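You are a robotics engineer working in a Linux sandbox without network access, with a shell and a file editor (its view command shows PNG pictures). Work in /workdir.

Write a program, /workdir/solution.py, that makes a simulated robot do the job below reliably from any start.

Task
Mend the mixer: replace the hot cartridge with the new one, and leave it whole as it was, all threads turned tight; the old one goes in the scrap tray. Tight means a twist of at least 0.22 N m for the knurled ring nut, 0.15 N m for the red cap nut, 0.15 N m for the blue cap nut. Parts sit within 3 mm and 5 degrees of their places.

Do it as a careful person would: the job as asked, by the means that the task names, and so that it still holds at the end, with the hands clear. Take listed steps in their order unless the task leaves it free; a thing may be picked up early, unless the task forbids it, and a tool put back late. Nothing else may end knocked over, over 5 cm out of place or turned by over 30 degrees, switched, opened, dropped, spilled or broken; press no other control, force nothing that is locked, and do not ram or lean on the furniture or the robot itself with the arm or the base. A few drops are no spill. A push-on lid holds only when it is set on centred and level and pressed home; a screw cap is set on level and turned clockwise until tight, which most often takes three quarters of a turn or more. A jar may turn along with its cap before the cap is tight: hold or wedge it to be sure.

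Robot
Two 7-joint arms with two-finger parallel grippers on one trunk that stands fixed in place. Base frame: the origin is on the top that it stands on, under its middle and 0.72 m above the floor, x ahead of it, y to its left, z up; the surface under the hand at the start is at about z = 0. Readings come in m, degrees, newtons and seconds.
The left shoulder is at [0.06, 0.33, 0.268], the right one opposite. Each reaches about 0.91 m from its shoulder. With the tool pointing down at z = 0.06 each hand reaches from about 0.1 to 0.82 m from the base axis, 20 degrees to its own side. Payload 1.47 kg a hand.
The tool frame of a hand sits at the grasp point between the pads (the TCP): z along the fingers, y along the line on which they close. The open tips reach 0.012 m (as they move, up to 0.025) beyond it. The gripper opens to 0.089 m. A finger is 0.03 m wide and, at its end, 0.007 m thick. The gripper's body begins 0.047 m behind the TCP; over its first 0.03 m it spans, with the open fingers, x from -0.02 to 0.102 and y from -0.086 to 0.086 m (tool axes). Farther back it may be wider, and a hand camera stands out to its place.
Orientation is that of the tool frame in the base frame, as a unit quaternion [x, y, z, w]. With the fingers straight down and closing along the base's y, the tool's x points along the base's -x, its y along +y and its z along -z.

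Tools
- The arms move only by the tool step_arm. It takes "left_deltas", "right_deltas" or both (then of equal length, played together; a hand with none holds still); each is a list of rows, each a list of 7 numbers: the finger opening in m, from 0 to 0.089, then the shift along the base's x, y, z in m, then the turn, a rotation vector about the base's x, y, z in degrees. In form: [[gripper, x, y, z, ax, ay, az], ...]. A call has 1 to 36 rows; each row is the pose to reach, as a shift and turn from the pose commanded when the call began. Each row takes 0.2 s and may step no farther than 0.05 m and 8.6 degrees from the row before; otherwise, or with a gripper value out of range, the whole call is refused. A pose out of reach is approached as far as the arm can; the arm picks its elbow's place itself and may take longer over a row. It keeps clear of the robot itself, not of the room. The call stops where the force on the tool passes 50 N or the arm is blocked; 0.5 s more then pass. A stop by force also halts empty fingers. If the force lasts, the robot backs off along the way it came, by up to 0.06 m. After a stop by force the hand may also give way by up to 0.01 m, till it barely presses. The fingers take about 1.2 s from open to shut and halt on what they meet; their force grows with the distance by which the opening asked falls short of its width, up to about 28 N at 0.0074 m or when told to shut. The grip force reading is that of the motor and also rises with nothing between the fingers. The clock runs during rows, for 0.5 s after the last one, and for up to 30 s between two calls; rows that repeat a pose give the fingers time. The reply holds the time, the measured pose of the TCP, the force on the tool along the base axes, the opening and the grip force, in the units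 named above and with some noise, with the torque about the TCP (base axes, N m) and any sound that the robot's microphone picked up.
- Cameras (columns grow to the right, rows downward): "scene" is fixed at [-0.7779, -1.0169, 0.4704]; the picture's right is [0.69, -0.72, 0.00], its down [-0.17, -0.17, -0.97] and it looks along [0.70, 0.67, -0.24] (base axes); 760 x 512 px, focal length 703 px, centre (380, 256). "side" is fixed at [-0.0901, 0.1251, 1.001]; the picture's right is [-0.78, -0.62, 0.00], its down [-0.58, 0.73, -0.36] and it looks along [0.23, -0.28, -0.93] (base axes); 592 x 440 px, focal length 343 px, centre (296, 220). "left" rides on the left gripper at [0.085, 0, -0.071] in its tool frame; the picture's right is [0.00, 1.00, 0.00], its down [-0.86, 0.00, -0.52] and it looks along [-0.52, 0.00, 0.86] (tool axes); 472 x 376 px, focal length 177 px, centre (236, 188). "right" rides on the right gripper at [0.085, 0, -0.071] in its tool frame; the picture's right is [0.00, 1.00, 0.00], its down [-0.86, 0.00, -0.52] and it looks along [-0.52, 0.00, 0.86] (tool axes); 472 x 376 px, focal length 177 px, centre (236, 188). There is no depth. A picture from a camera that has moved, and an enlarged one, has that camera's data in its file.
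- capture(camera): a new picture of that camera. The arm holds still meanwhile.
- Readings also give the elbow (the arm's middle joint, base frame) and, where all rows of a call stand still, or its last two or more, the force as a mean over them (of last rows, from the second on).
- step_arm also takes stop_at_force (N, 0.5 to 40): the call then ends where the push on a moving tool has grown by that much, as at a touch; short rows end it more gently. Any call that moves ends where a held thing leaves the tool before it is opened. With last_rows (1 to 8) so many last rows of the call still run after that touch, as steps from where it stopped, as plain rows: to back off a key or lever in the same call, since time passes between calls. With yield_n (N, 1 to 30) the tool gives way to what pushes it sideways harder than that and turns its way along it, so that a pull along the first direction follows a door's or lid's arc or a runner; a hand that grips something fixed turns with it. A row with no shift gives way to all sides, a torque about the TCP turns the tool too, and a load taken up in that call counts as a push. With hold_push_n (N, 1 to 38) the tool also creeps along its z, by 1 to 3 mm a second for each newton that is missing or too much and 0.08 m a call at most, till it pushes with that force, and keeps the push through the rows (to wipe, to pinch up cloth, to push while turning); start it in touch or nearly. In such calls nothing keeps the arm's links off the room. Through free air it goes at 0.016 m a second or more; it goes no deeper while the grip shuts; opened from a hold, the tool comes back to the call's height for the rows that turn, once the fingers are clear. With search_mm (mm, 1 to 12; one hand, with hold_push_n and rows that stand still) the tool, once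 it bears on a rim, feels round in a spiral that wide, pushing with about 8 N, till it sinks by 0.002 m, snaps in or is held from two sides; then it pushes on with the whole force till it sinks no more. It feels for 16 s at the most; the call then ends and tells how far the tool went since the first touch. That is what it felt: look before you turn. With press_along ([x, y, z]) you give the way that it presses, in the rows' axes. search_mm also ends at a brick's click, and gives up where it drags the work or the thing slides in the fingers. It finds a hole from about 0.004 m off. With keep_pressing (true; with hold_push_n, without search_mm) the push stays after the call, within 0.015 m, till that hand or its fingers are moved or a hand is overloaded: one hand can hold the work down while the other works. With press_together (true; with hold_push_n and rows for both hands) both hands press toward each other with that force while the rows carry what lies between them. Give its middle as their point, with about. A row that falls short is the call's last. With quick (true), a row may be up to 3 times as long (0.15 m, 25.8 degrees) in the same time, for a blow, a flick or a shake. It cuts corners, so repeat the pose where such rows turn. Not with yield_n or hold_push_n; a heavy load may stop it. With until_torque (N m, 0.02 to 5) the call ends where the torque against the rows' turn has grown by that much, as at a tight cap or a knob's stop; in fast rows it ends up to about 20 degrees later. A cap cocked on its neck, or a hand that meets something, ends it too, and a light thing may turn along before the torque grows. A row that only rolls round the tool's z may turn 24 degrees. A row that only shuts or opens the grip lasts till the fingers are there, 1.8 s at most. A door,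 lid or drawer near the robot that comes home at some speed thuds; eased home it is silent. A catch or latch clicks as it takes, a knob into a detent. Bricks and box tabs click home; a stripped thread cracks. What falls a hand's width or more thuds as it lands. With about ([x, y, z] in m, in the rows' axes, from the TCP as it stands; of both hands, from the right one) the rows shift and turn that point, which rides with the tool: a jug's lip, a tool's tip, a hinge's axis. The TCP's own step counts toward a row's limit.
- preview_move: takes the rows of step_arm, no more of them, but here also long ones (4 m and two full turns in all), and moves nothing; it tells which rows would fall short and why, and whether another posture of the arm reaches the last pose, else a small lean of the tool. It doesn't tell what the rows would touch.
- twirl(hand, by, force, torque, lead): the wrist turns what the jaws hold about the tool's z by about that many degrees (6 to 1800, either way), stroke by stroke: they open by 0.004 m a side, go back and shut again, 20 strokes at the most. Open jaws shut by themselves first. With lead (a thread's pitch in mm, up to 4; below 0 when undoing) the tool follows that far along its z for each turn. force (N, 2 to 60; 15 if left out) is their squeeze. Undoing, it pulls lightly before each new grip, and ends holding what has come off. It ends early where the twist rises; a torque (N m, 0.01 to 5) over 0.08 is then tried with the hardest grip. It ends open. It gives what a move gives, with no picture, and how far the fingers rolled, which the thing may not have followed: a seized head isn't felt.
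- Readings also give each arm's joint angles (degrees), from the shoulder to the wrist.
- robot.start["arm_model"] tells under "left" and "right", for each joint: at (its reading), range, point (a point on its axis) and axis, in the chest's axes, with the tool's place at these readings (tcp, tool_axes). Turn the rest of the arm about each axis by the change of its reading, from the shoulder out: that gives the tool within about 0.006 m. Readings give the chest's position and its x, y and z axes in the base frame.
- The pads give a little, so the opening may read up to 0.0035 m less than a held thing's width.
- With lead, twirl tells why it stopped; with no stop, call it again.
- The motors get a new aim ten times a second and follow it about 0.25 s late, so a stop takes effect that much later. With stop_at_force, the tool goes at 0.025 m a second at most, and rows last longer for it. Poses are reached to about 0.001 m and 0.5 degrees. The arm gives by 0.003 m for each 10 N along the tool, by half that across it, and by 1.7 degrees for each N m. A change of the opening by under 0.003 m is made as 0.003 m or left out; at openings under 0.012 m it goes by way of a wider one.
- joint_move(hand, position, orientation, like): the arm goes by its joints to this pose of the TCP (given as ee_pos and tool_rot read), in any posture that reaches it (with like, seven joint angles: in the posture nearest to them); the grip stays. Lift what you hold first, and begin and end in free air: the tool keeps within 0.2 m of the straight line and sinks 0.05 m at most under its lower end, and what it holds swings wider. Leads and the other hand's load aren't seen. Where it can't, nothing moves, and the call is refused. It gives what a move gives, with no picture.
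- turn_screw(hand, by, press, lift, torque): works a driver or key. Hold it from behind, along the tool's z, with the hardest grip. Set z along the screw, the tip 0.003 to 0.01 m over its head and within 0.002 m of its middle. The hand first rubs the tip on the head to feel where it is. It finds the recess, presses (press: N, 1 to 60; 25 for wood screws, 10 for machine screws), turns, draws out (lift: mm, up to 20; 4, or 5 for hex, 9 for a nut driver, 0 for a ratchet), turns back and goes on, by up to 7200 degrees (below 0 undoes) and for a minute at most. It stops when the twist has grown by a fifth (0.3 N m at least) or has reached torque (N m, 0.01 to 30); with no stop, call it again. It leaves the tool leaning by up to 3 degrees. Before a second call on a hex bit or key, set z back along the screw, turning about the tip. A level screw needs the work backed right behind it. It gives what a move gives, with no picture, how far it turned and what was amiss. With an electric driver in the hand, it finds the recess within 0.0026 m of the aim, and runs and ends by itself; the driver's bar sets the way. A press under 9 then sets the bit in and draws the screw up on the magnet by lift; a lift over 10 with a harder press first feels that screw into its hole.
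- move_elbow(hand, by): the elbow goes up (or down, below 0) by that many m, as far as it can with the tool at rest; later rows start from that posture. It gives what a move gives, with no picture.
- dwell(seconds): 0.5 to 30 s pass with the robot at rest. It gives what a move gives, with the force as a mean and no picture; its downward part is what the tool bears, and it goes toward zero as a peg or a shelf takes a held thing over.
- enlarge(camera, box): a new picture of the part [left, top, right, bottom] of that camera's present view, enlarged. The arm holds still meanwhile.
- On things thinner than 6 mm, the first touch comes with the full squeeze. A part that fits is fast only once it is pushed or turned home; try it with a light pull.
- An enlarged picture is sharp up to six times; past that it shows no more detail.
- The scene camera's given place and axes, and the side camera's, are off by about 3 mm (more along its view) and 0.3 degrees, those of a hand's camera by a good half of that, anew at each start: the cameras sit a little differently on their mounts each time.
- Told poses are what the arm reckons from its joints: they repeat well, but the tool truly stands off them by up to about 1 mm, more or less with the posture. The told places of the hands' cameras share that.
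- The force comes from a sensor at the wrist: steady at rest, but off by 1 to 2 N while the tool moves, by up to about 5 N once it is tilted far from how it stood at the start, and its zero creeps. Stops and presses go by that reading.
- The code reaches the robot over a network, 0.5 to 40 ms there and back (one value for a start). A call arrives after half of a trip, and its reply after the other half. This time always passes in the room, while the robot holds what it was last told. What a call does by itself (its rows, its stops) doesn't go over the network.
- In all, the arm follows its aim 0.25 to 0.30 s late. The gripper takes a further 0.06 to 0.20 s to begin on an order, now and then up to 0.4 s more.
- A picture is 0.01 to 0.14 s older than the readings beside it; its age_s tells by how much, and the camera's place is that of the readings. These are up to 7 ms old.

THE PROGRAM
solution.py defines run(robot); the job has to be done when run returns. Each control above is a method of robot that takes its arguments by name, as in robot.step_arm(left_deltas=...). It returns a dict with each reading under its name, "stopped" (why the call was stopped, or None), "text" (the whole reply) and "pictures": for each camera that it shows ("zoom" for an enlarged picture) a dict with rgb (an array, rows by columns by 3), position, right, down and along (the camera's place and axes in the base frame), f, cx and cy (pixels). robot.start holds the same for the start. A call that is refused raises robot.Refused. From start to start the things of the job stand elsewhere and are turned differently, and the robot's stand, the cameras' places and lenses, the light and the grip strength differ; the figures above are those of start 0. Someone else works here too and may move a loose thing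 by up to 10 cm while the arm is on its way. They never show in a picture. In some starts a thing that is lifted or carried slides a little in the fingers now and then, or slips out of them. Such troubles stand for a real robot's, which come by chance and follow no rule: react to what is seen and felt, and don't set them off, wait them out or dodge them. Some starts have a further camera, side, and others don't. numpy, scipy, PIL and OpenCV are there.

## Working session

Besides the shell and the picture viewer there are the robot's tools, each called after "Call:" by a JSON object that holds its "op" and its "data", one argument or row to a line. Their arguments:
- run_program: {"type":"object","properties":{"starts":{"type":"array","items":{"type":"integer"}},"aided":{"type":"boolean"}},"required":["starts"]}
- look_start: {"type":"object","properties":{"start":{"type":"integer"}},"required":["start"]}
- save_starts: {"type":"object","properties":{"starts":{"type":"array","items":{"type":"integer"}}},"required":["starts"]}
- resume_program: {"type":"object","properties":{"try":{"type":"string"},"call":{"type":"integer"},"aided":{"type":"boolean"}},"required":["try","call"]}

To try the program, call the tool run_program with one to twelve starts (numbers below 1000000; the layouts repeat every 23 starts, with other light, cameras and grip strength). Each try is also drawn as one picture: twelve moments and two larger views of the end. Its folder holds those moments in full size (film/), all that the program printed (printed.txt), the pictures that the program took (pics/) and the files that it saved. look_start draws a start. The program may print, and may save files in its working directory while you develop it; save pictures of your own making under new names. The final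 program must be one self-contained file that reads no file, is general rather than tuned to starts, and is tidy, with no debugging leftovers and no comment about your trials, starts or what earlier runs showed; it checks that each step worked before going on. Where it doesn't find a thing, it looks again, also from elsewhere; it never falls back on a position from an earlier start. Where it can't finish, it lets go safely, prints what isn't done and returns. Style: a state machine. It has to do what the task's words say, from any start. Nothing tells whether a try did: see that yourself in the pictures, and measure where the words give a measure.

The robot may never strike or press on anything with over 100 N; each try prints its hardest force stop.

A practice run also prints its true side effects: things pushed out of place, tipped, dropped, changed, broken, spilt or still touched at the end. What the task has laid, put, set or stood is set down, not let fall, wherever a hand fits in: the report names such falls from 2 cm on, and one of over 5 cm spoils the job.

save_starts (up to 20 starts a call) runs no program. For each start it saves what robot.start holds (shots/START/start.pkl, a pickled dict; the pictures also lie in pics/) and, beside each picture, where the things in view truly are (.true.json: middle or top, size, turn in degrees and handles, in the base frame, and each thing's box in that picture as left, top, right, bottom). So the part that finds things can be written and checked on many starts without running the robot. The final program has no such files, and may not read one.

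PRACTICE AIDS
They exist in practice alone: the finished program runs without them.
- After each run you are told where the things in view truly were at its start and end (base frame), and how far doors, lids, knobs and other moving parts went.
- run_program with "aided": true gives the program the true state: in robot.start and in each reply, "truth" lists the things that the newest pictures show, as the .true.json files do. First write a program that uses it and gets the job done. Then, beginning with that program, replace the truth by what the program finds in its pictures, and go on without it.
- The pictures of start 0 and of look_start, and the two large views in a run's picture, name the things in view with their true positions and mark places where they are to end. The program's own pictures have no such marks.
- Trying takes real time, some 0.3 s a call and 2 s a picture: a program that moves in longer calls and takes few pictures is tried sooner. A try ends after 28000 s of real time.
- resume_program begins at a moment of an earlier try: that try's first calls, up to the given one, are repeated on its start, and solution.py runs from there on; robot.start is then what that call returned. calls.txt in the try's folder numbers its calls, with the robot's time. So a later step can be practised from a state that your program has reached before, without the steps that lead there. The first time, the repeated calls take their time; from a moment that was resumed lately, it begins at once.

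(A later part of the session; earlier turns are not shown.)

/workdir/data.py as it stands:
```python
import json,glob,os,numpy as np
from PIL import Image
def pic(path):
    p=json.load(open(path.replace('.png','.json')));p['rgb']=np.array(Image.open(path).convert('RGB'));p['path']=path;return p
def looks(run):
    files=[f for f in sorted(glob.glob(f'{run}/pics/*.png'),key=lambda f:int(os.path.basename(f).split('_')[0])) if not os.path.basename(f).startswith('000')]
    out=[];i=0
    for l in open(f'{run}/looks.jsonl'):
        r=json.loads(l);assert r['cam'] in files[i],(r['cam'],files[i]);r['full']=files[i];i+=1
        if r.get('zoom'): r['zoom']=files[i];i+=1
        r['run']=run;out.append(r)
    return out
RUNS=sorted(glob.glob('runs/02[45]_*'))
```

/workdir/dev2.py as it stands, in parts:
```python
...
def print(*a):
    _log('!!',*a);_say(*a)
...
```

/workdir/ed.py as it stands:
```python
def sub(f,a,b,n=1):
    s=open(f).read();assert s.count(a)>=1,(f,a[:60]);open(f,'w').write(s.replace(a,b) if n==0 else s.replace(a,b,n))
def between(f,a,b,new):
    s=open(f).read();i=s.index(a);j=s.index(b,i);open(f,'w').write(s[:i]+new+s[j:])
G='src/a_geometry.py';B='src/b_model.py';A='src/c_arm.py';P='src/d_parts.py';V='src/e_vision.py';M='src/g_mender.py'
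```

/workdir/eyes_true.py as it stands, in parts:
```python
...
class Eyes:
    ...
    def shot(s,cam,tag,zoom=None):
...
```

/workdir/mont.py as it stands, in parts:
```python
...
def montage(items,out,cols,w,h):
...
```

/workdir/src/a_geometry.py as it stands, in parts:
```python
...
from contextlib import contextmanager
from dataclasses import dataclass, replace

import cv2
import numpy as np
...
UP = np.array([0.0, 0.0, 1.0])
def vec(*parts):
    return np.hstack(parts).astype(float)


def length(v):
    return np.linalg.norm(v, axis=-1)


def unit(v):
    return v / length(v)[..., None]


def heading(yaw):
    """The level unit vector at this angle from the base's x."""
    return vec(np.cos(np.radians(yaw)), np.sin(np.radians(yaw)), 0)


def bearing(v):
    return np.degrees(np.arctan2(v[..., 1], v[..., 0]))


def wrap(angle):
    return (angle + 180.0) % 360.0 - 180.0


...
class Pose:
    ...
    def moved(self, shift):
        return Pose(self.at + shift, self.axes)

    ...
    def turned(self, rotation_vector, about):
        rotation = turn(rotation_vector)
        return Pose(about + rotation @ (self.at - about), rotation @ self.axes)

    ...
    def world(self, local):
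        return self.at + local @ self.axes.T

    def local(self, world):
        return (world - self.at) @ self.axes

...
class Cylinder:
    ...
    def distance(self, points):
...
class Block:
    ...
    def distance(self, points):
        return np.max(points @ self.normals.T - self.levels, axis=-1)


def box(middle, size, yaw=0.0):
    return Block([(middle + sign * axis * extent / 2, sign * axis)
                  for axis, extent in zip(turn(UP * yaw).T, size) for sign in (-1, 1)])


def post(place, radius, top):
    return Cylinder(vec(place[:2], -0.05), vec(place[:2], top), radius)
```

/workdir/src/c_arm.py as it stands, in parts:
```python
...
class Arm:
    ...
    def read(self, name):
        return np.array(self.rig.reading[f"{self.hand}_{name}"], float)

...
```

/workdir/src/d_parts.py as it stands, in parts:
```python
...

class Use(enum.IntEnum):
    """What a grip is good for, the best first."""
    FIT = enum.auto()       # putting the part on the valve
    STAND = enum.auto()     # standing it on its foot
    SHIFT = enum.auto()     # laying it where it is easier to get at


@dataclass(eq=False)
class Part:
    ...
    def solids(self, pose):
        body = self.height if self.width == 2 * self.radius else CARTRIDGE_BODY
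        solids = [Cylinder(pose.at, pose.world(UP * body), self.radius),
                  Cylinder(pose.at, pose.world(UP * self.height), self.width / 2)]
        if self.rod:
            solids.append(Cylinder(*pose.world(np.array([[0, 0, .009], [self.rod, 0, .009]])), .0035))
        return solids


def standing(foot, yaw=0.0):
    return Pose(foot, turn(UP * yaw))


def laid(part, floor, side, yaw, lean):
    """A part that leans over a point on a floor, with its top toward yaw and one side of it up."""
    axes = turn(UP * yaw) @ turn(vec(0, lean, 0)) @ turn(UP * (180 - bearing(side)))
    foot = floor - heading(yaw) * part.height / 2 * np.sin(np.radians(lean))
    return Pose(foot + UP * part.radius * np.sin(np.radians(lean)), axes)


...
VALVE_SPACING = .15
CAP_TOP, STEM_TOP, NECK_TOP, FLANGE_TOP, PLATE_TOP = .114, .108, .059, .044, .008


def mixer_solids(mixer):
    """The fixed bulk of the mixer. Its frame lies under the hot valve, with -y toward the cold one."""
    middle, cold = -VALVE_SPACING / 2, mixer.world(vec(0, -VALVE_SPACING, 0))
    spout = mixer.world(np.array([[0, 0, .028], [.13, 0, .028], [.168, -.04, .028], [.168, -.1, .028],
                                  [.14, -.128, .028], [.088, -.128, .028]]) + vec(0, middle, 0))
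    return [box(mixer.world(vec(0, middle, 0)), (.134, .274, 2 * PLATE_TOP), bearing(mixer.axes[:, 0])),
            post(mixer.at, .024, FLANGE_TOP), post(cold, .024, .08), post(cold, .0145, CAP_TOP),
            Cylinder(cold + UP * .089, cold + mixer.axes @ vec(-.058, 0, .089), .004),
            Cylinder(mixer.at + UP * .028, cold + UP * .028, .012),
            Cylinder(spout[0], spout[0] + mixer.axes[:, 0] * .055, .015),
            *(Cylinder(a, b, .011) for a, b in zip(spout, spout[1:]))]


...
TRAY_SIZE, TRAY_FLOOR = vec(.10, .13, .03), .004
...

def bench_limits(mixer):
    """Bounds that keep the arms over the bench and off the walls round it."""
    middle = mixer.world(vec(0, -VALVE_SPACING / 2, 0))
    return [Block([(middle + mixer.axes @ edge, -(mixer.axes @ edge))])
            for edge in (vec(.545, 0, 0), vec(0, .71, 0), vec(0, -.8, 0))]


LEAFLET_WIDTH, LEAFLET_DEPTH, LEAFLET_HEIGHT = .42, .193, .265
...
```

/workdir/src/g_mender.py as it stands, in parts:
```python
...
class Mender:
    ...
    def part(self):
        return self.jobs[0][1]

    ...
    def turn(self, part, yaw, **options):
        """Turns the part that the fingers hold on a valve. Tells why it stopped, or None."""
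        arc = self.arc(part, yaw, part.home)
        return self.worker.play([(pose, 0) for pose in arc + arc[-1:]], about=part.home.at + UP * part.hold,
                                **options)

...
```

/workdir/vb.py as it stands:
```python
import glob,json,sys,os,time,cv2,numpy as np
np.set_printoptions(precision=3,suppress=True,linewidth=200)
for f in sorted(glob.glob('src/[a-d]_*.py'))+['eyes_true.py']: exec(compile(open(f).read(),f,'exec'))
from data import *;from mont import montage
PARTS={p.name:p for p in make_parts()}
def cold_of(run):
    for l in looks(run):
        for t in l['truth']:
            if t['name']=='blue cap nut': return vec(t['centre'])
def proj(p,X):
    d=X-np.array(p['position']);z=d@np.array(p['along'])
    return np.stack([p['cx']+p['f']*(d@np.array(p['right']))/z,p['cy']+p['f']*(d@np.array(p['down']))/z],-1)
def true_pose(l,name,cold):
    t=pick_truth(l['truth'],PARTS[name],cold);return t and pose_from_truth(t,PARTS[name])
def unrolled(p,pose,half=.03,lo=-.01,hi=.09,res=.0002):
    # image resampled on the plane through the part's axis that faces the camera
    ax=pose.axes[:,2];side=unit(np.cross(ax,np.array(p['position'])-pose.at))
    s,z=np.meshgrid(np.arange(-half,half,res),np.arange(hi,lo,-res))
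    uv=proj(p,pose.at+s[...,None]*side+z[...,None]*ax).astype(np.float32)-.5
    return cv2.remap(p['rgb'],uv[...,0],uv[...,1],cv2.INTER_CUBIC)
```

View /workdir/v/m1.png

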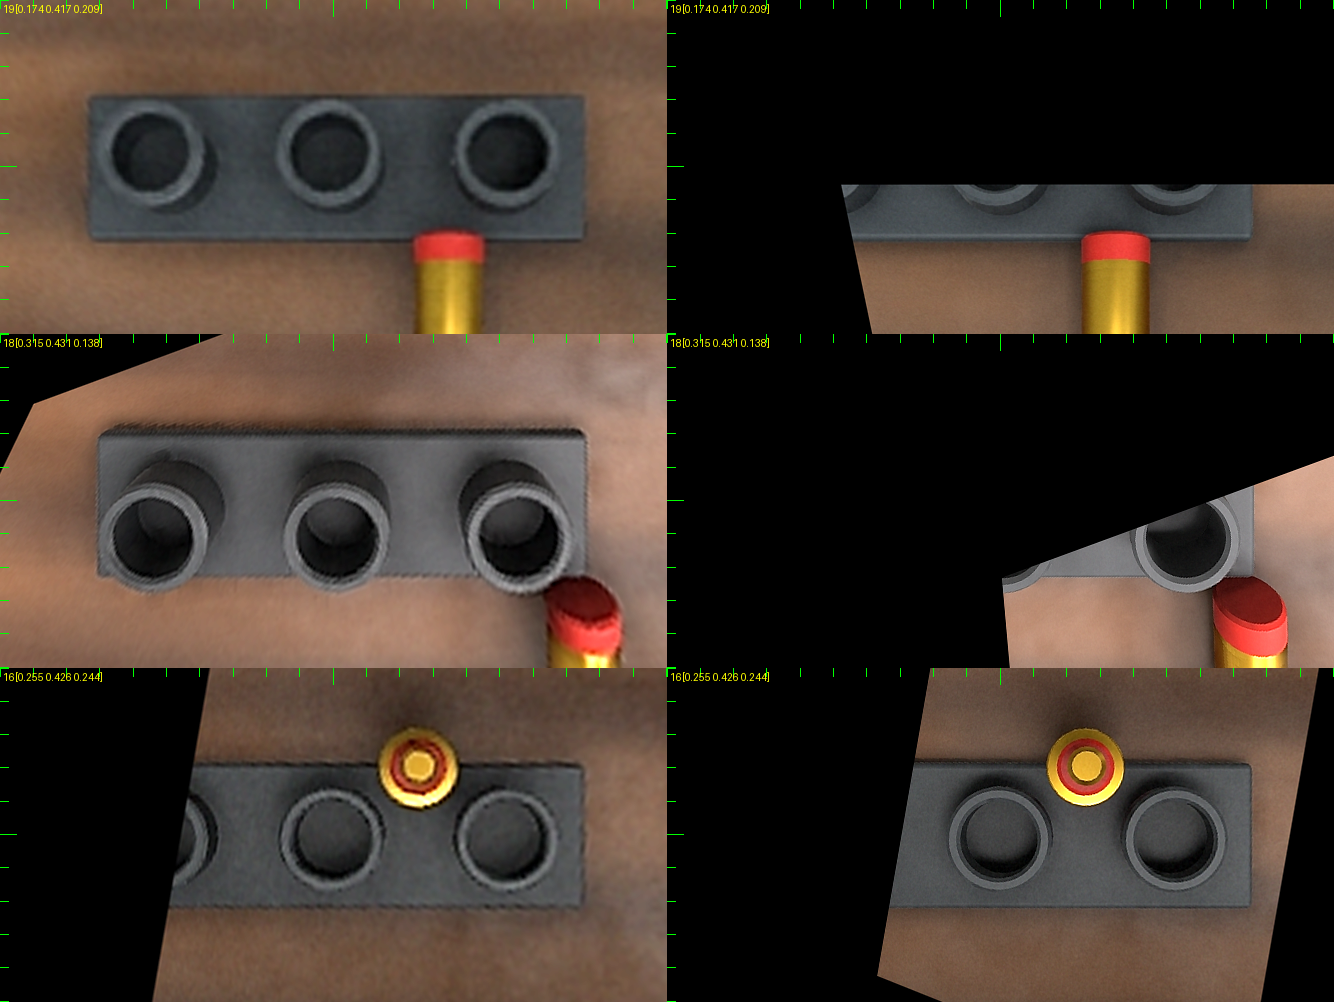

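```bash
cd /workdir && cat > src/e_vision.py <<'EOF'
# ------------------------------------------------------------------------- pictures and shapes


def ramp(value, none, full):
    return np.clip((value - none) / (full - none), 0, 1)


def colour_maps(tone):
    """How much each pixel looks like each material. Its tone is the log of its colour over a grey."""
    red, blue, light = tone[..., 0] - tone[..., 1], tone[..., 2] - tone[..., 1], tone.max(axis=-1)
    warm, purple = red - blue, red + blue
    grey = ramp(np.hypot(red, blue), .17, .1)
    return {"red": ramp(purple, .3, .5) * ramp(red, .2, .4),
            "blue": ramp(warm, -.25, -.55),
            "brass": ramp(purple, -.15, -.4) * ramp(red, 0, .1),
            "green": ramp(purple, -.1, -.2) * ramp(red, .1, 0),
            "orange": ramp(red, .38, .48) * ramp(np.abs(purple - .25), .4, .25),
            "wood": ramp(warm, .1, .18) * ramp(red, .55, .4) * ramp(np.abs(purple - .1), .3, .2),
            "chrome": grey * ramp(light, -1.1, -.7),
            "white": grey * ramp(light, -.7, -.35),
            "slate": grey * ramp(light, -.2, -.5),
            "dark": ramp(light, -.7, -1.2)}


def line(start, end, count=6):
    return np.linspace(vec(start), vec(end), count + 1)


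def circle(middle, radius, count=24):
    angles = np.linspace(0, 2 * np.pi, count + 1)
    return middle + radius * np.column_stack([np.cos(angles), np.sin(angles), 0 * angles])


def rectangle(size, height):
    corners = np.array([(1, 1, 0), (-1, 1, 0), (-1, -1, 0), (1, -1, 0), (1, 1, 0)]) * vec(size[:2], 0) / 2 + UP * height
    return np.vstack([line(a, b)[:-1] for a, b in zip(corners, corners[1:])] + [corners[:1]])


def grid(reach, step):
    """Level shifts, step apart, that cover a square."""
    ticks = np.arange(-round(reach / step), round(reach / step) + 1) * step
    return np.array([(x, y, 0) for x in ticks for y in ticks])


def in_sight(points, eye, solids, near=0.0, far=.08):
    """Which points have none of the solids in front of them."""
    rays = points[:, None] + unit(eye - points)[:, None] * np.linspace(near ** .5, far ** .5, 14)[:, None] ** 2
    return np.min([solid.distance(rays).min(axis=1) for solid in solids] + [np.ones(len(points))], axis=0) > -.0004


class Marks:
    """What a thing looks like in its own frame: strokes along its edges, and points of known colours.

    Those that its own solids hide from the eye are left out.
    """

    def __init__(self, edges, patches, eye=UP, solids=()):
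        strokes = np.vstack([np.stack([edge[:-1], edge[1:]], axis=1) for edge in edges])
        self.strokes = strokes[in_sight(strokes.mean(axis=1), eye, solids)]
        self.patches = {}
        for colour, points in patches:
            points = points[in_sight(points, eye, solids)]
            if len(points):
                self.patches[colour] = np.vstack([self.patches.get(colour, points[:0]), points])


class Picture:
    def __init__(self, shot, grey, offset):
        lens = np.array([[shot["f"], 0, shot["cx"] - .5], [0, shot["f"], shot["cy"] - .5], [0, 0, 1]])
        self.view = lens @ np.array([shot["right"], shot["down"], shot["along"]])
        self.eye, self.focal_length = vec(shot["position"]) + offset, shot["f"]
        self.tone = np.log(cv2.GaussianBlur(np.float32(shot["rgb"]), (0, 0), .7) / np.float32(grey) + .03)
        self.colours, self.edge_maps = colour_maps(self.tone), {}

    def project(self, points):
        rays = np.float32((points - self.eye) @ self.view.T)
        return rays[..., :2] / np.maximum(rays[..., 2:], 1e-3)

    def sample(self, image, points):
        """The values of an image at a table of points; 0 outside it."""
        return cv2.remap(image, self.project(points), None, cv2.INTER_LINEAR)

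    def edges(self, blur):
        """For each pixel a vector as long as its edge is clear (up to 1), at twice that edge's angle."""
        blur = 2 ** (round(2 * np.log2(max(blur, .7))) / 2)
        if blur not in self.edge_maps:
            down, right = np.gradient(cv2.GaussianBlur(self.tone, (0, 0), blur) * np.float32(blur), axis=(0, 1))
            xx, yy, xy = ((a * b).mean(axis=-1) for a, b in ((right, right), (down, down), (right, down)))
            self.edge_maps[blur] = np.dstack([yy - xx, -2 * xy]) / (xx + yy + FAINT_EDGE ** 2)[..., None]
        return self.edge_maps[blur]

    def match(self, marks, pose, shifts, step):
        """How well, from 0 to 1, both the edges and the colours of a thing are seen at each shift."""
        strokes, shifts = pose.world(marks.strokes), shifts[:, None]
        right, down = np.diff(self.project(strokes), axis=1)[:, 0].T
        lengths = np.hypot(right, down) + 1e-6
        wanted = np.column_stack([right ** 2 - down ** 2, 2 * right * down]) / (lengths * lengths.sum())[:, None]
        blur = step / 2 * self.focal_length / length(pose.at - self.eye)
        edges = np.einsum("snk,nk->s", self.sample(self.edges(blur), strokes.mean(axis=1) + shifts), wanted)
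        colours = [self.sample(self.colours[colour], pose.world(points) + shifts).mean(axis=1)
                   for colour, points in marks.patches.items()]
        return np.sqrt(np.maximum(edges, .01) * np.exp(np.log(np.maximum(colours, .01)).mean(axis=0)))


FAINT_EDGE = .04


@dataclass(frozen=True)
class Sighting:
    score: float
    pose: Pose


def best_of(sightings):
    return max(sightings, key=lambda sighting: sighting.score, default=Sighting(0.0, None))


def fit(pictures, shape, poses, reach, step):
    """The best match of a shape within reach of any of the poses. shape(eye, up) gives its marks."""
    shifts, sightings = grid(reach, step), []
    for pose in poses:
        scores = np.mean([picture.match(shape(pose.local(picture.eye), pose.axes[2]), pose, shifts, step)
                          for picture in pictures], axis=0)
        sightings.append(Sighting(scores.max(), pose.moved(shifts[scores.argmax()])))
    return best_of(sightings)


def refine(pictures, shape, pose, step, radius=None, pivot=np.zeros(3)):
    """Makes a match finer and finer. A thing that reaches out to a radius is also turned."""
    while True:
        yaws = np.degrees(step / radius) * np.arange(-2, 3) if radius else [0]
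        sighting = fit(pictures, shape, [pose.turned(UP * yaw, pose.world(pivot)) for yaw in yaws], 2 * step, step)
        pose, step = sighting.pose, step / 2
        if step < .00015:
            return sighting


LOOKS = {  # the bands (top, radius, colour) from the foot up, and the radii of the holes in foot and top
    "red cap nut": ([(.0145, .012, "red")], (.004, 0)),
    "lever": ([(.0175, .014, "chrome")], (.0045, .0045)),
    "shroud": ([(.0325, .023, "chrome")], (.021, .0047)),
    "ring nut": ([(.0255, .019, "brass")], (.015, .0077)),
    "old cartridge": ([(.008, .01, None), (.037, .01, "green"), (.047, .007, None), (.078, .004, "green")], (0, 0)),
    "new cartridge": ([(.008, .01, "red"), (.037, .01, "brass"), (.047, .007, "red"), (.078, .004, "brass")], (0, 0)),
}


def rod_lines(part, eye, offsets):
    """Lines along a lever's rod, so far from its axis as the eye sees it."""
    across = unit(np.cross(vec(1, 0, 0), eye - UP * ROD_HEIGHT))
    return [line((part.radius + .003, 0, ROD_HEIGHT), (part.rod, 0, ROD_HEIGHT), 10) + across * offset
            for offset in offsets]


def part_shape(part, eye, up):
    """The upright sides of a chrome part mirror the bench, so they are not looked for."""
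    bands, holes = LOOKS[part.name]
    edges, patches, solids, bottom, toward = [], [], [], 0.0, bearing(eye)
    for top, radius, colour in bands:
        solids.append(Cylinder(UP * bottom, UP * top, radius))
        mirror = colour == "chrome" and abs(up[2]) > .7
        for height, outward, hole in zip((bottom, top), (-1, 1), holes):
            if not mirror or outward * up[2] > 0:
                edges.append(circle(UP * height, radius))
            if outward * unit(eye)[2] > .3 and (colour != "chrome" or mirror):
                patches += [(colour, circle(UP * height, ring, 8)) for ring in (.5 * radius, .8 * radius) if ring > hole]
        if not mirror:
            side = line(UP * bottom, UP * top)
            edges += [side + heading(toward + angle) * radius for angle in (-90, 90)]
            if length(unit(eye)[:2]) > .35:
                patches += [(colour, side[1:-1] + heading(toward + angle) * radius) for angle in (-25, 0, 25)]
        bottom = top
    for height, outward, hole in zip((0, part.height), (-1, 1), holes):
        if hole and outward * unit(eye)[2] > .3:
            edges.append(circle(UP * height, hole))
            patches.append(("dark", circle(UP * height, hole / 3, 4)))
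    if part.rod:
        edges += rod_lines(part, eye, (-ROD_RADIUS, ROD_RADIUS))
        patches.append(("chrome", rod_lines(part, eye, [0])[0] + UP * ROD_RADIUS / 2))
    return Marks(edges, [patch for patch in patches if patch[0]], eye, solids)


def mixer_shape(eye, up):
    caps = [vec(0, y, CAP_TOP - .002) for y in (0, -VALVE_SPACING)]
    middle = vec(0, -VALVE_SPACING / 2, 0)
    return Marks([middle + rectangle(PLATE_SIZE, PLATE_SIZE[2])] + [circle(cap - UP * .003, .012, 12) for cap in caps],
                 [("red", circle(caps[0], .006, 6)), ("blue", circle(caps[1], .006, 6)),
                  ("white", middle + rectangle(PLATE_SIZE - .03, PLATE_SIZE[2]))])


def tray_shape(eye, up):
    rim = TRAY_SIZE[2]
    return Marks([rectangle(TRAY_SIZE, rim), rectangle(TRAY_SIZE, 0)], [("orange", rectangle(TRAY_SIZE - .02, rim))],
                 eye, [box(UP * rim / 2, TRAY_SIZE)])


def rack_shape(eye, up):
    cups = [circle(vec(0, y, CUP_TOP), CUP_RADIUS - .001, 12) for y in CUP_PLACES]
    return Marks([rectangle(RACK_SIZE, RACK_SIZE[2])] + cups,
                 [("slate", rectangle(RACK_SIZE - .014, RACK_SIZE[2])), ("wood", rectangle(RACK_SIZE + .03, 0))])


def leaflet_shape(eye, up):
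    half, slope = vec(0, LEAFLET_WIDTH / 2, 0), vec(.18, 0, LEAFLET_HEIGHT) * .4
    return Marks([line(-half, half, 20), line(-half, slope - half), line(half, slope + half)],
                 [("white", line(-half, half, 20) * .95 + slope * share) for share in (.1, .5, 1)]
                 + [("wood", line(-half, half, 20) - vec(.015, 0, 0))]
                 + [("wood", line(side * half, side * half + slope * (1, 1, 0)) + side * half * .15) for side in (-1, 1)])


def resting_poses(part, floor):
    """The ways in which a part can rest on a floor, with its middle over a point."""
    yaws = range(0, 360, 10 if part.rod else 15)
    if part.rod:
        return [standing(floor, yaw) for yaw in yaws]
    upturned = [Pose(floor + UP * part.height, turn(vec(180, 0, 0)))] if part.steady else []
    return [standing(floor)] + upturned + [laid(part, floor, vec(1, 0, 0), yaw, 90) for yaw in yaws]


EOF
python3 - <<'EOF'
from ed import *
sub(G,'''from dataclasses import dataclass, replace
''','''from dataclasses import dataclass, replace
from functools import partial
''')
sub(P,"np.array([[0, 0, .009], [self.rod, 0, .009]])), .0035))","np.array([[0, 0, ROD_HEIGHT], [self.rod, 0, ROD_HEIGHT]])), ROD_RADIUS))")
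sub(P,'''CAP_TOP, STEM_TOP, NECK_TOP, FLANGE_TOP, PLATE_TOP = .114, .108, .059, .044, .008
''','''ROD_HEIGHT, ROD_RADIUS = .009, .0035
CAP_TOP, STEM_TOP, NECK_TOP, FLANGE_TOP = .114, .108, .059, .044
PLATE_SIZE = vec(.134, .274, .008)
''')
sub(P,"(.134, .274, 2 * PLATE_TOP)","PLATE_SIZE * (1, 1, 2)")
sub(P,'''def bench_limits''','''RACK_SIZE, CUP_PLACES, CUP_RADIUS, CUP_TOP = vec(.044, .148, .006), (-.05, 0, .05), .014, .018


def rack_solids(rack):
    """The rack's base and cups. Its frame lies under its middle, with y along its length."""
    return [box(rack.at, RACK_SIZE * (1, 1, 2), bearing(rack.axes[:, 0])),
            *(post(rack.world(vec(0, y, 0)), CUP_RADIUS, CUP_TOP) for y in CUP_PLACES)]


def bench_limits''')
EOF
cat > tv1.py <<'EOF'
exec(open('vb.py').read());exec(compile(open('src/e_vision.py').read(),'e_vision','exec'))
def grey_of(p): return np.median(p['rgb'][345:372,150:320].reshape(-1,3),0)
def draw(p,P,shape,pose,k=2):
    im=cv2.resize(np.clip(p['rgb']*1.4,0,255).astype(np.uint8),None,fx=k,fy=k,interpolation=cv2.INTER_CUBIC) if isinstance(p,dict) else p
    m=shape(pose.local(P.eye),pose.axes[2])
    for a,b in (P.project(pose.world(m.strokes))+.5)*k-.5: cv2.line(im,tuple(np.int32(a*8).tolist()),tuple(np.int32(b*8).tolist()),(0,255,0),1,cv2.LINE_AA,3)
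    for c,q in m.patches.items():
        for a in (P.project(pose.world(q))+.5)*k: cv2.circle(im,tuple(np.int32(a).tolist()),1,(0,255,255),-1)
    return im
def greys(r): return {l['cam']:grey_of(pic(l['full'])) for l in looks(r) if l['tag']=='survey' and l['cam']!='scene'}
if __name__=='__main__':
  it=[]
  for r in RUNS:
    L=looks(r);cold=cold_of(r);G=greys(r)
    ps=[pic(l['full']) for l in L[:2]];Ps=[Picture(p,G[l['cam']],0) for p,l in zip(ps,L)]
    T={t['name']:t for l in L[:3] for t in l['truth']}
    t0=time.time();out=[];ims=list(ps)
    for name,shape,yaws,step,rad in [('mixer',mixer_shape,range(-24,25,6),.008,.12),('tray',tray_shape,range(0,180,12),.012,.07),('rack',rack_shape,range(0,180,10),.008,.07),('leaflet',leaflet_shape,range(-45,46,5),.014,.2)]:
        poses=[standing(vec(.24,y,0),yaw) for y in (-.42,0,.42) for yaw in yaws]
        s=fit(Ps,shape,poses,.22,step);s2=refine(Ps,shape,s.pose,step,rad)
        tp={'mixer':lambda:(cold+vec(0,.15,0),0),'tray':lambda:(vec(T['scrap tray']['centre']),0),'rack':lambda:(cold+vec(.17,.375,0),0),'leaflet':lambda:(vec(T['leaflet']['centre'])-heading(T['leaflet']['yaw']+90)*.0965,T['leaflet']['yaw']+90)}[name]()
        out.append(f"{name} {s.score:.2f} {s2.score:.2f} {((s2.pose.at-tp[0])[:2]*1000).round(1)} {wrap(2*(bearing(s2.pose.axes[:,0])-tp[1]))/2:.1f}")
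        ims=[draw(im,P,shape,s2.pose) for im,P in zip(ims,Ps)]
    print(r[5:],' | '.join(out),f'{time.time()-t0:.1f}s');it+=[(im[:500],r) for im in ims]
  montage(it[8:16],'v/m1.png',2,944,500)
EOF
python3 tv1.py
```

```text
024_start0 mixer 0.71 0.74 [1.3 0.8] -0.8 | tray 0.42 0.39 [1.6 8.3] -0.9 | rack 0.70 0.79 [ 2. -2.] 0.0 | leaflet 0.79 0.79 [-0.8 -4.3] 0.5 4.7s
024_start2 mixer 0.65 0.65 [ 1.5 -4.2] 0.5 | tray 0.81 0.75 [ 3.1 -4.7] 0.5 | rack 0.39 0.41 [ 3.2 -1.3] 0.4 | leaflet 0.70 0.70 [-0.7  4.4] -0.2 4.5s
024_start3 mixer 0.65 0.66 [ 3.5 -2.7] -1.1 | tray 0.83 0.81 [ 1.4 -3.2] 0.3 | rack 0.37 0.41 [ 2.7 -3.5] 0.6 | leaflet 0.61 0.64 [-1.4  4.9] -0.2 4.6s
024_start7 mixer 0.69 0.70 [-0.5 -1.7] 0.7 | tray 0.81 0.77 [ 2.9 -3.6] -2.8 | rack 0.40 0.39 [-0.   0.5] 0.2 | leaflet 0.68 0.69 [-1.2  8.7] 0.3 4.3s
025_start1 mixer 0.64 0.69 [4.5 0.3] -1.6 | tray 0.44 0.41 [1.1 5.4] -1.5 | rack 0.73 0.73 [ 0.7 -2.5] 0.8 | leaflet 0.68 0.71 [-3.  -2.6] 0.3 4.4s
025_start15 mixer 0.72 0.70 [ 1.5 -1.7] -0.8 | tray 0.43 0.42 [1.6 3.4] -1.8 | rack 0.72 0.74 [-0.5 -1. ] 0.2 | leaflet 0.76 0.72 [-5.1 14.1] -0.3 4.4s
025_start16 mixer 0.69 0.72 [-0.5 -1. ] 0.4 | tray 0.77 0.80 [ 2.  -1.9] -1.4 | rack 0.37 0.38 [-0.8 -1. ] -0.2 | leaflet 0.69 0.70 [-1.6  4. ] 0.6 4.9s
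025_start18 mixer 0.69 0.71 [-1.8 -5.7] 1.4 | tray 0.82 0.79 [ 2.6 -4.3] -0.2 | rack 0.40 0.41 [-1.5 -3.2] 0.4 | leaflet 0.62 0.62 [-2.3  7.3] -0.2 4.2s
025_start19 mixer 0.69 0.70 [2.8 2.5] -1.2 | tray 0.83 0.79 [ 2.6 -3.6] 0.3 | rack 0.38 0.40 [2.2 1.5] -0.4 | leaflet 0.60 0.58 [1.4 8.9] 0.2 4.1s
025_start2 mixer 0.64 0.66 [ 1.  -2.7] 0.7 | tray 0.77 0.73 [ 6.9 -0.8] -0.2 | rack 0.39 0.40 [ 3.2 -1.5] 0.4 | leaflet 0.70 0.70 [-0.  9.] -0.1 4.1s
025_start33 mixer 0.65 0.67 [2.5 2. ] 0.1 | tray 0.84 0.82 [ 4.4 -3.4] -0.3 | rack 0.40 0.37 [4.2 0.2] -1.2 | leaflet 0.71 0.71 [0.2 6.3] 0.4 4.2s
025_start37 mixer 0.61 0.62 [ 0.  -1.7] -0.1 | tray 0.83 0.84 [ 1.1 -2.3] 0.3 | rack 0.38 0.38 [2.5 2.7] -0.6 | leaflet 0.71 0.74 [-2.1  5.4] 0.4 4.3s
025_start4 mixer 0.68 0.70 [0.3 0.3] -0.7 | tray 0.77 0.81 [ 1.1 -3. ] 0.3 | rack 0.41 0.41 [-0.5 -0.8] 0.0 | leaflet 0.77 0.76 [-2.   4.3] 0.4 4.3s
025_start45 mixer 0.68 0.70 [ 0.3 -4. ] 0.7 | tray 0.80 0.79 [ 3.5 -2.4] 0.0 | rack 0.38 0.40 [ 1.  -3.8] 0.2 | leaflet 0.65 0.69 [-0.5  6.7] 0.5 4.2s
025_start6 mixer 0.66 0.68 [0.3 1.3] -0.7 | tray 0.75 0.82 [-0.8 -1.3] -0.9 | rack 0.42 0.41 [-0.8 -0.8] -0.4 | leaflet 0.58 0.62 [-3.5  8.4] -0.3 4.2s
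025_start9 mixer 0.66 0.68 [ 1.3 -0.2] -0.8 | tray 0.78 0.84 [-2.1 -1.9] 0.0 | rack 0.39 0.39 [ 2. -0.] 0.0 | leaflet 0.82 0.77 [-2.8  3.3] -0.3 4.1s
```

View /workdir/v/m1.png

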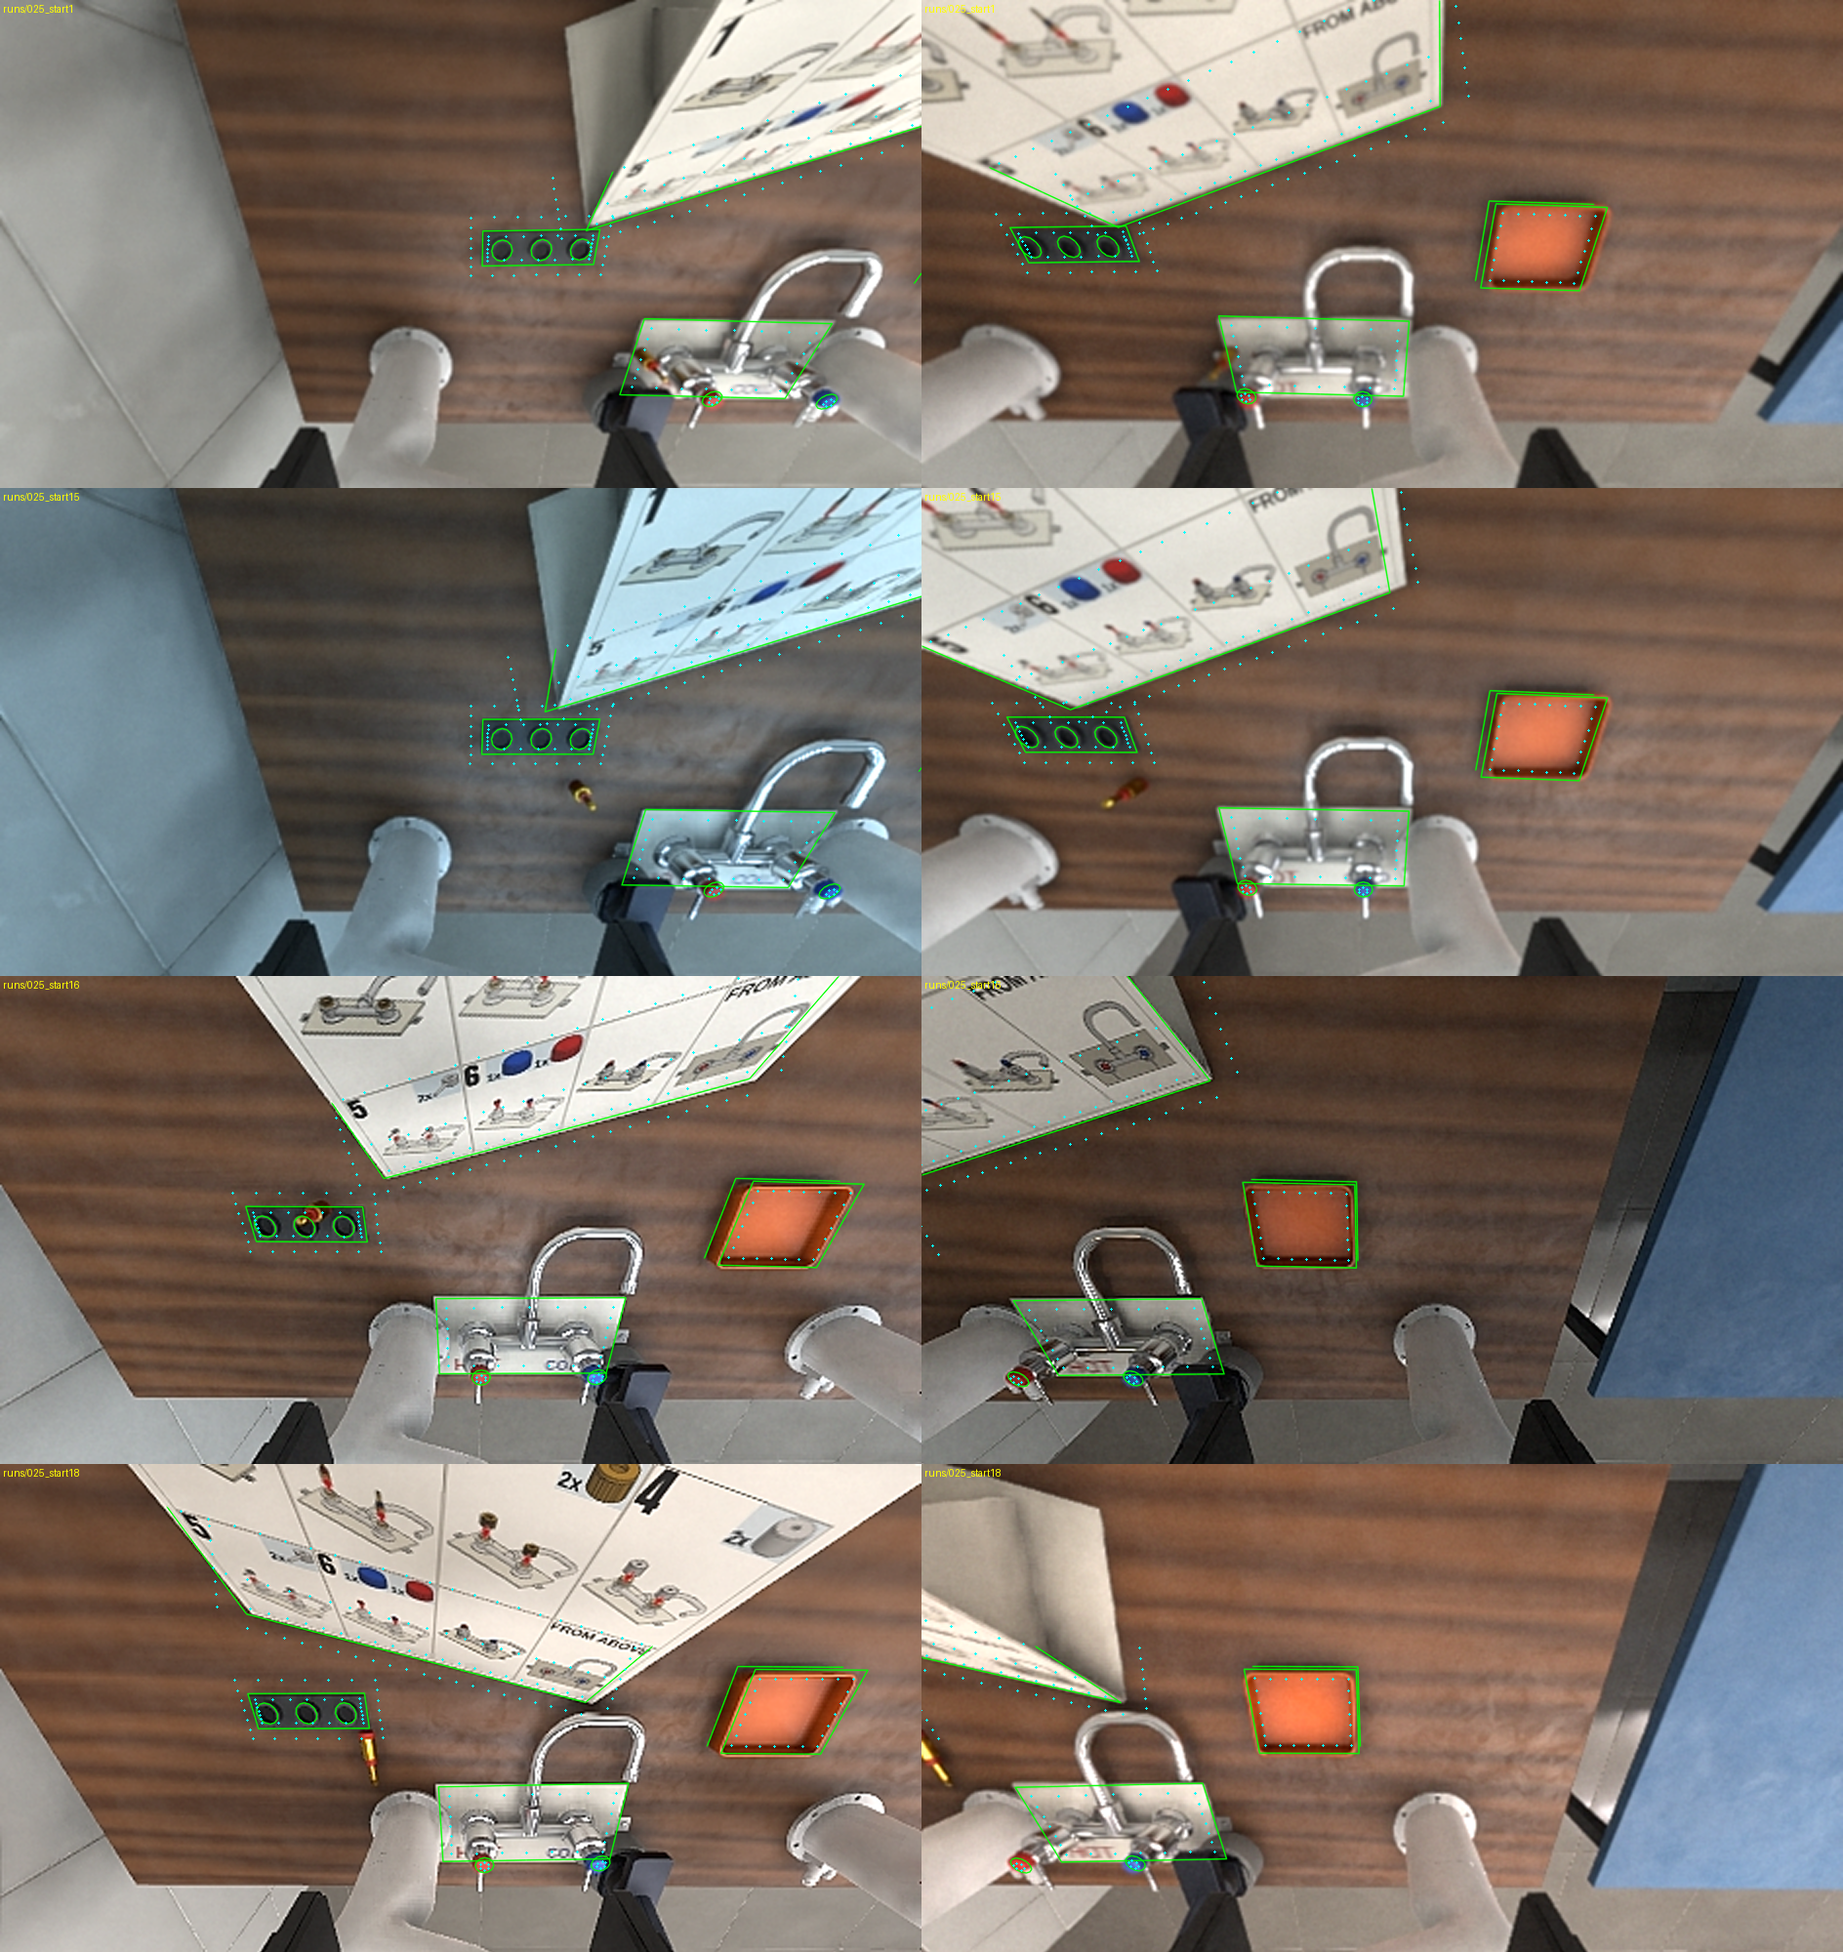

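```bash
cd /workdir && python3 - <<'EOF'
from ed import *
sub(V,'''            self.edge_maps[blur] = np.dstack([yy - xx, -2 * xy]) / (xx + yy + FAINT_EDGE ** 2)[..., None]
''','''            nearby = cv2.dilate(xx + yy, np.ones((2 * round(1.5 * blur) + 1,) * 2))
            self.edge_maps[blur] = np.dstack([yy - xx, -2 * xy]) / (nearby + FAINT_EDGE ** 2)[..., None]
''')
EOF
cat > tv2.py <<'EOF'
__name__='x';exec(open('tv1.py').read())
D=[]
for r in RUNS:
    L=looks(r);cold=cold_of(r);G=greys(r)
    Ps=[Picture(pic(l['full']),G[l['cam']],0) for l in L[:2]]
    T={t['name']:t for l in L[:3] for t in l['truth']}
    y=T['leaflet']['yaw']+90
    D.append((Ps,standing(vec(T['leaflet']['centre'][:2],0)-heading(y)*.0965,y),standing(vec(T['scrap tray']['centre'][:2],0)),standing(vec(cold[0],cold[1]+.075,0))))
def sc(k,edge):
    m=Marks([edge],[('white',edge[:1])]);o=[]
    for d in D:
        for P in d[0]:
            st=d[k].world(m.strokes);right,down=np.diff(P.project(st),axis=1)[:,0].T;l=np.hypot(right,down)+1e-6
            w=np.column_stack([right**2-down**2,2*right*down])/(l*l.sum())[:,None]
            o.append(np.einsum('snk,nk->s',P.sample(P.edges(1),st.mean(1)[None]),w)[0])
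    return np.mean(o)
print('front',[(x,round(sc(1,line((x/1000,-.2,0),(x/1000,.2,0),20)),2)) for x in range(-10,11,2)])
for s in (-1,1):
  for w in (.204,.207,.21,.213):
    print('slope',s,w,[(x,round(sc(1,line((0,s*w,0),(x*.6,s*w,.265*.6),20)),2)) for x in (.12,.13,.14,.15,.16,.17,.18,.19)])
for z in (.03,0):
  for ax in (0,1):
    for s in (-1,1):
        def e(d):
            return line((s*d,-.05,z),(s*d,.05,z)) if ax==0 else line((-.035,s*d,z),(.035,s*d,z))
        print('tray',z,ax,s,[(d,round(sc(2,e(d/1000)),2)) for d in (range(40,56,2) if ax==0 else range(55,71,2))])
for ax in (0,1):
    for s in (-1,1):
        def e(d):
            return line((s*d,-.12,.008),(s*d,.12,.008),12) if ax==0 else line((-.06,s*d,.008),(.06,s*d,.008))
        print('plate',ax,s,[(d,round(sc(3,e(d/1000)),2)) for d in (range(59,76,2) if ax==0 else range(129,146,2))])
EOF
python3 tv2.py | sed 's/np.float64//g; s/np.float32//g'
```

```text
Traceback (most recent call last):
  File "/workdir/tv2.py", line 1, in <module>
    __name__='x';exec(open('tv1.py').read())
                 ~~~~^^^^^^^^^^^^^^^^^^^^^^^
  File "<string>", line 1, in <module>
  File "<string>", line 3, in <module>
  File "src/c_arm.py", line 25, in <module>
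    @dataclass(frozen=True)
     ~~~~~~~~~^^^^^^^^^^^^^
AttributeError: 'NoneType' object has no attribute '__dict__'. Did you mean: '__dir__'?
```

```bash
cd /workdir && python3 - <<'EOF'
from ed import *
load='''@dataclass(frozen=True)
class Load:
    part: "Part"
    pose: Pose      # of the part, in the tool's frame
    width: float    # where the fingers hold it


'''
sub(A,load,'')
sub(P,'def standing(foot',load.replace('"Part"','Part')+'def standing(foot')
s=open(P).read()
i=s.index('@dataclass(frozen=True)\nclass Pick');j=s.index('class Use(');k=s.index('@dataclass(eq=False)')
open(P,'w').write(s[:i]+s[j:k]+s[i:j].replace('"Use"','Use')+s[k:])
s=open('tv1.py').read()
i=s.index("if __name__")
open('vb.py','a').write("exec(compile(open('src/e_vision.py').read(),'e_vision','exec'))\n"+s[s.index('def grey_of'):i])
open('tv1.py','w').write("exec(open('vb.py').read())\n"+s[i:])
sub('tv2.py',"__name__='x';exec(open('tv1.py').read())","exec(open('vb.py').read())")
EOF
python3 tv2.py | sed 's/np.float64//g; s/np.float32//g'
```

```text
front [(-10, (0.05)), (-8, (0.09)), (-6, (0.24)), (-4, (0.48)), (-2, (0.6)), (0, (0.5)), (2, (0.28)), (4, (0.11)), (6, (0.05)), (8, (0.05)), (10, (0.09))]
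slope -1 0.204 [(0.12, (0.16)), (0.13, (0.17)), (0.14, (0.11)), (0.15, (0.12)), (0.16, (0.23)), (0.17, (0.18)), (0.18, (0.12)), (0.19, (0.1))]
slope -1 0.207 [(0.12, (0.17)), (0.13, (0.21)), (0.14, (0.23)), (0.15, (0.28)), (0.16, (0.23)), (0.17, (0.12)), (0.18, (0.08)), (0.19, (0.07))]
slope -1 0.21 [(0.12, (0.2)), (0.13, (0.26)), (0.14, (0.39)), (0.15, (0.41)), (0.16, (0.16)), (0.17, (0.09)), (0.18, (0.06)), (0.19, (0.06))]
slope -1 0.213 [(0.12, (0.21)), (0.13, (0.27)), (0.14, (0.39)), (0.15, (0.4)), (0.16, (0.2)), (0.17, (0.12)), (0.18, (0.11)), (0.19, (0.1))]
slope 1 0.204 [(0.12, (0.13)), (0.13, (0.14)), (0.14, (0.07)), (0.15, (0.03)), (0.16, (0.07)), (0.17, (0.09)), (0.18, (0.06)), (0.19, (0.04))]
slope 1 0.207 [(0.12, (0.17)), (0.13, (0.21)), (0.14, (0.2)), (0.15, (0.11)), (0.16, (0.1)), (0.17, (0.07)), (0.18, (0.06)), (0.19, (0.05))]
slope 1 0.21 [(0.12, (0.18)), (0.13, (0.25)), (0.14, (0.35)), (0.15, (0.3)), (0.16, (0.14)), (0.17, (0.09)), (0.18, (0.08)), (0.19, (0.07))]
slope 1 0.213 [(0.12, (0.12)), (0.13, (0.16)), (0.14, (0.24)), (0.15, (0.31)), (0.16, (0.26)), (0.17, (0.15)), (0.18, (0.11)), (0.19, (0.09))]
tray 0.03 0 -1 [(40, (0.2)), (42, (0.25)), (44, (0.5)), (46, (0.69)), (48, (0.59)), (50, (0.34)), (52, (0.14)), (54, (0.06))]
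tray 0.03 0 1 [(40, (0.04)), (42, (0.07)), (44, (0.11)), (46, (0.2)), (48, (0.41)), (50, (0.59)), (52, (0.52)), (54, (0.33))]
tray 0.03 1 -1 [(55, (0.26)), (57, (0.39)), (59, (0.43)), (61, (0.41)), (63, (0.37)), (65, (0.33)), (67, (0.3)), (69, (0.23))]
tray 0.03 1 1 [(55, (0.09)), (57, (0.08)), (59, (0.24)), (61, (0.4)), (63, (0.45)), (65, (0.44)), (67, (0.4)), (69, (0.33))]
tray 0 0 -1 [(40, (0.31)), (42, (0.51)), (44, (0.63)), (46, (0.56)), (48, (0.33)), (50, (0.17)), (52, (0.24)), (54, (0.47))]
tray 0 0 1 [(40, (0.07)), (42, (0.15)), (44, (0.36)), (46, (0.57)), (48, (0.58)), (50, (0.41)), (52, (0.27)), (54, (0.31))]
tray 0 1 -1 [(55, (0.19)), (57, (0.14)), (59, (0.17)), (61, (0.31)), (63, (0.48)), (65, (0.62)), (67, (0.6)), (69, (0.44))]
tray 0 1 1 [(55, (0.17)), (57, (0.27)), (59, (0.46)), (61, (0.63)), (63, (0.61)), (65, (0.39)), (67, (0.19)), (69, (0.25))]
plate 0 -1 [(59, (0.0)), (61, (0.02)), (63, (0.08)), (65, (0.2)), (67, (0.32)), (69, (0.41)), (71, (0.45)), (73, (0.39)), (75, (0.3))]
plate 0 1 [(59, (-0.02)), (61, (-0.0)), (63, (0.07)), (65, (0.21)), (67, (0.43)), (69, (0.59)), (71, (0.59)), (73, (0.42)), (75, (0.19))]
plate 1 -1 [(129, (-0.05)), (131, (-0.02)), (133, (0.02)), (135, (0.08)), (137, (0.17)), (139, (0.27)), (141, (0.31)), (143, (0.25)), (145, (0.13))]
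plate 1 1 [(129, (-0.09)), (131, (-0.08)), (133, (-0.05)), (135, (-0.0)), (137, (0.06)), (139, (0.09)), (141, (0.07)), (143, (0.03)), (145, (-0.0))]
```

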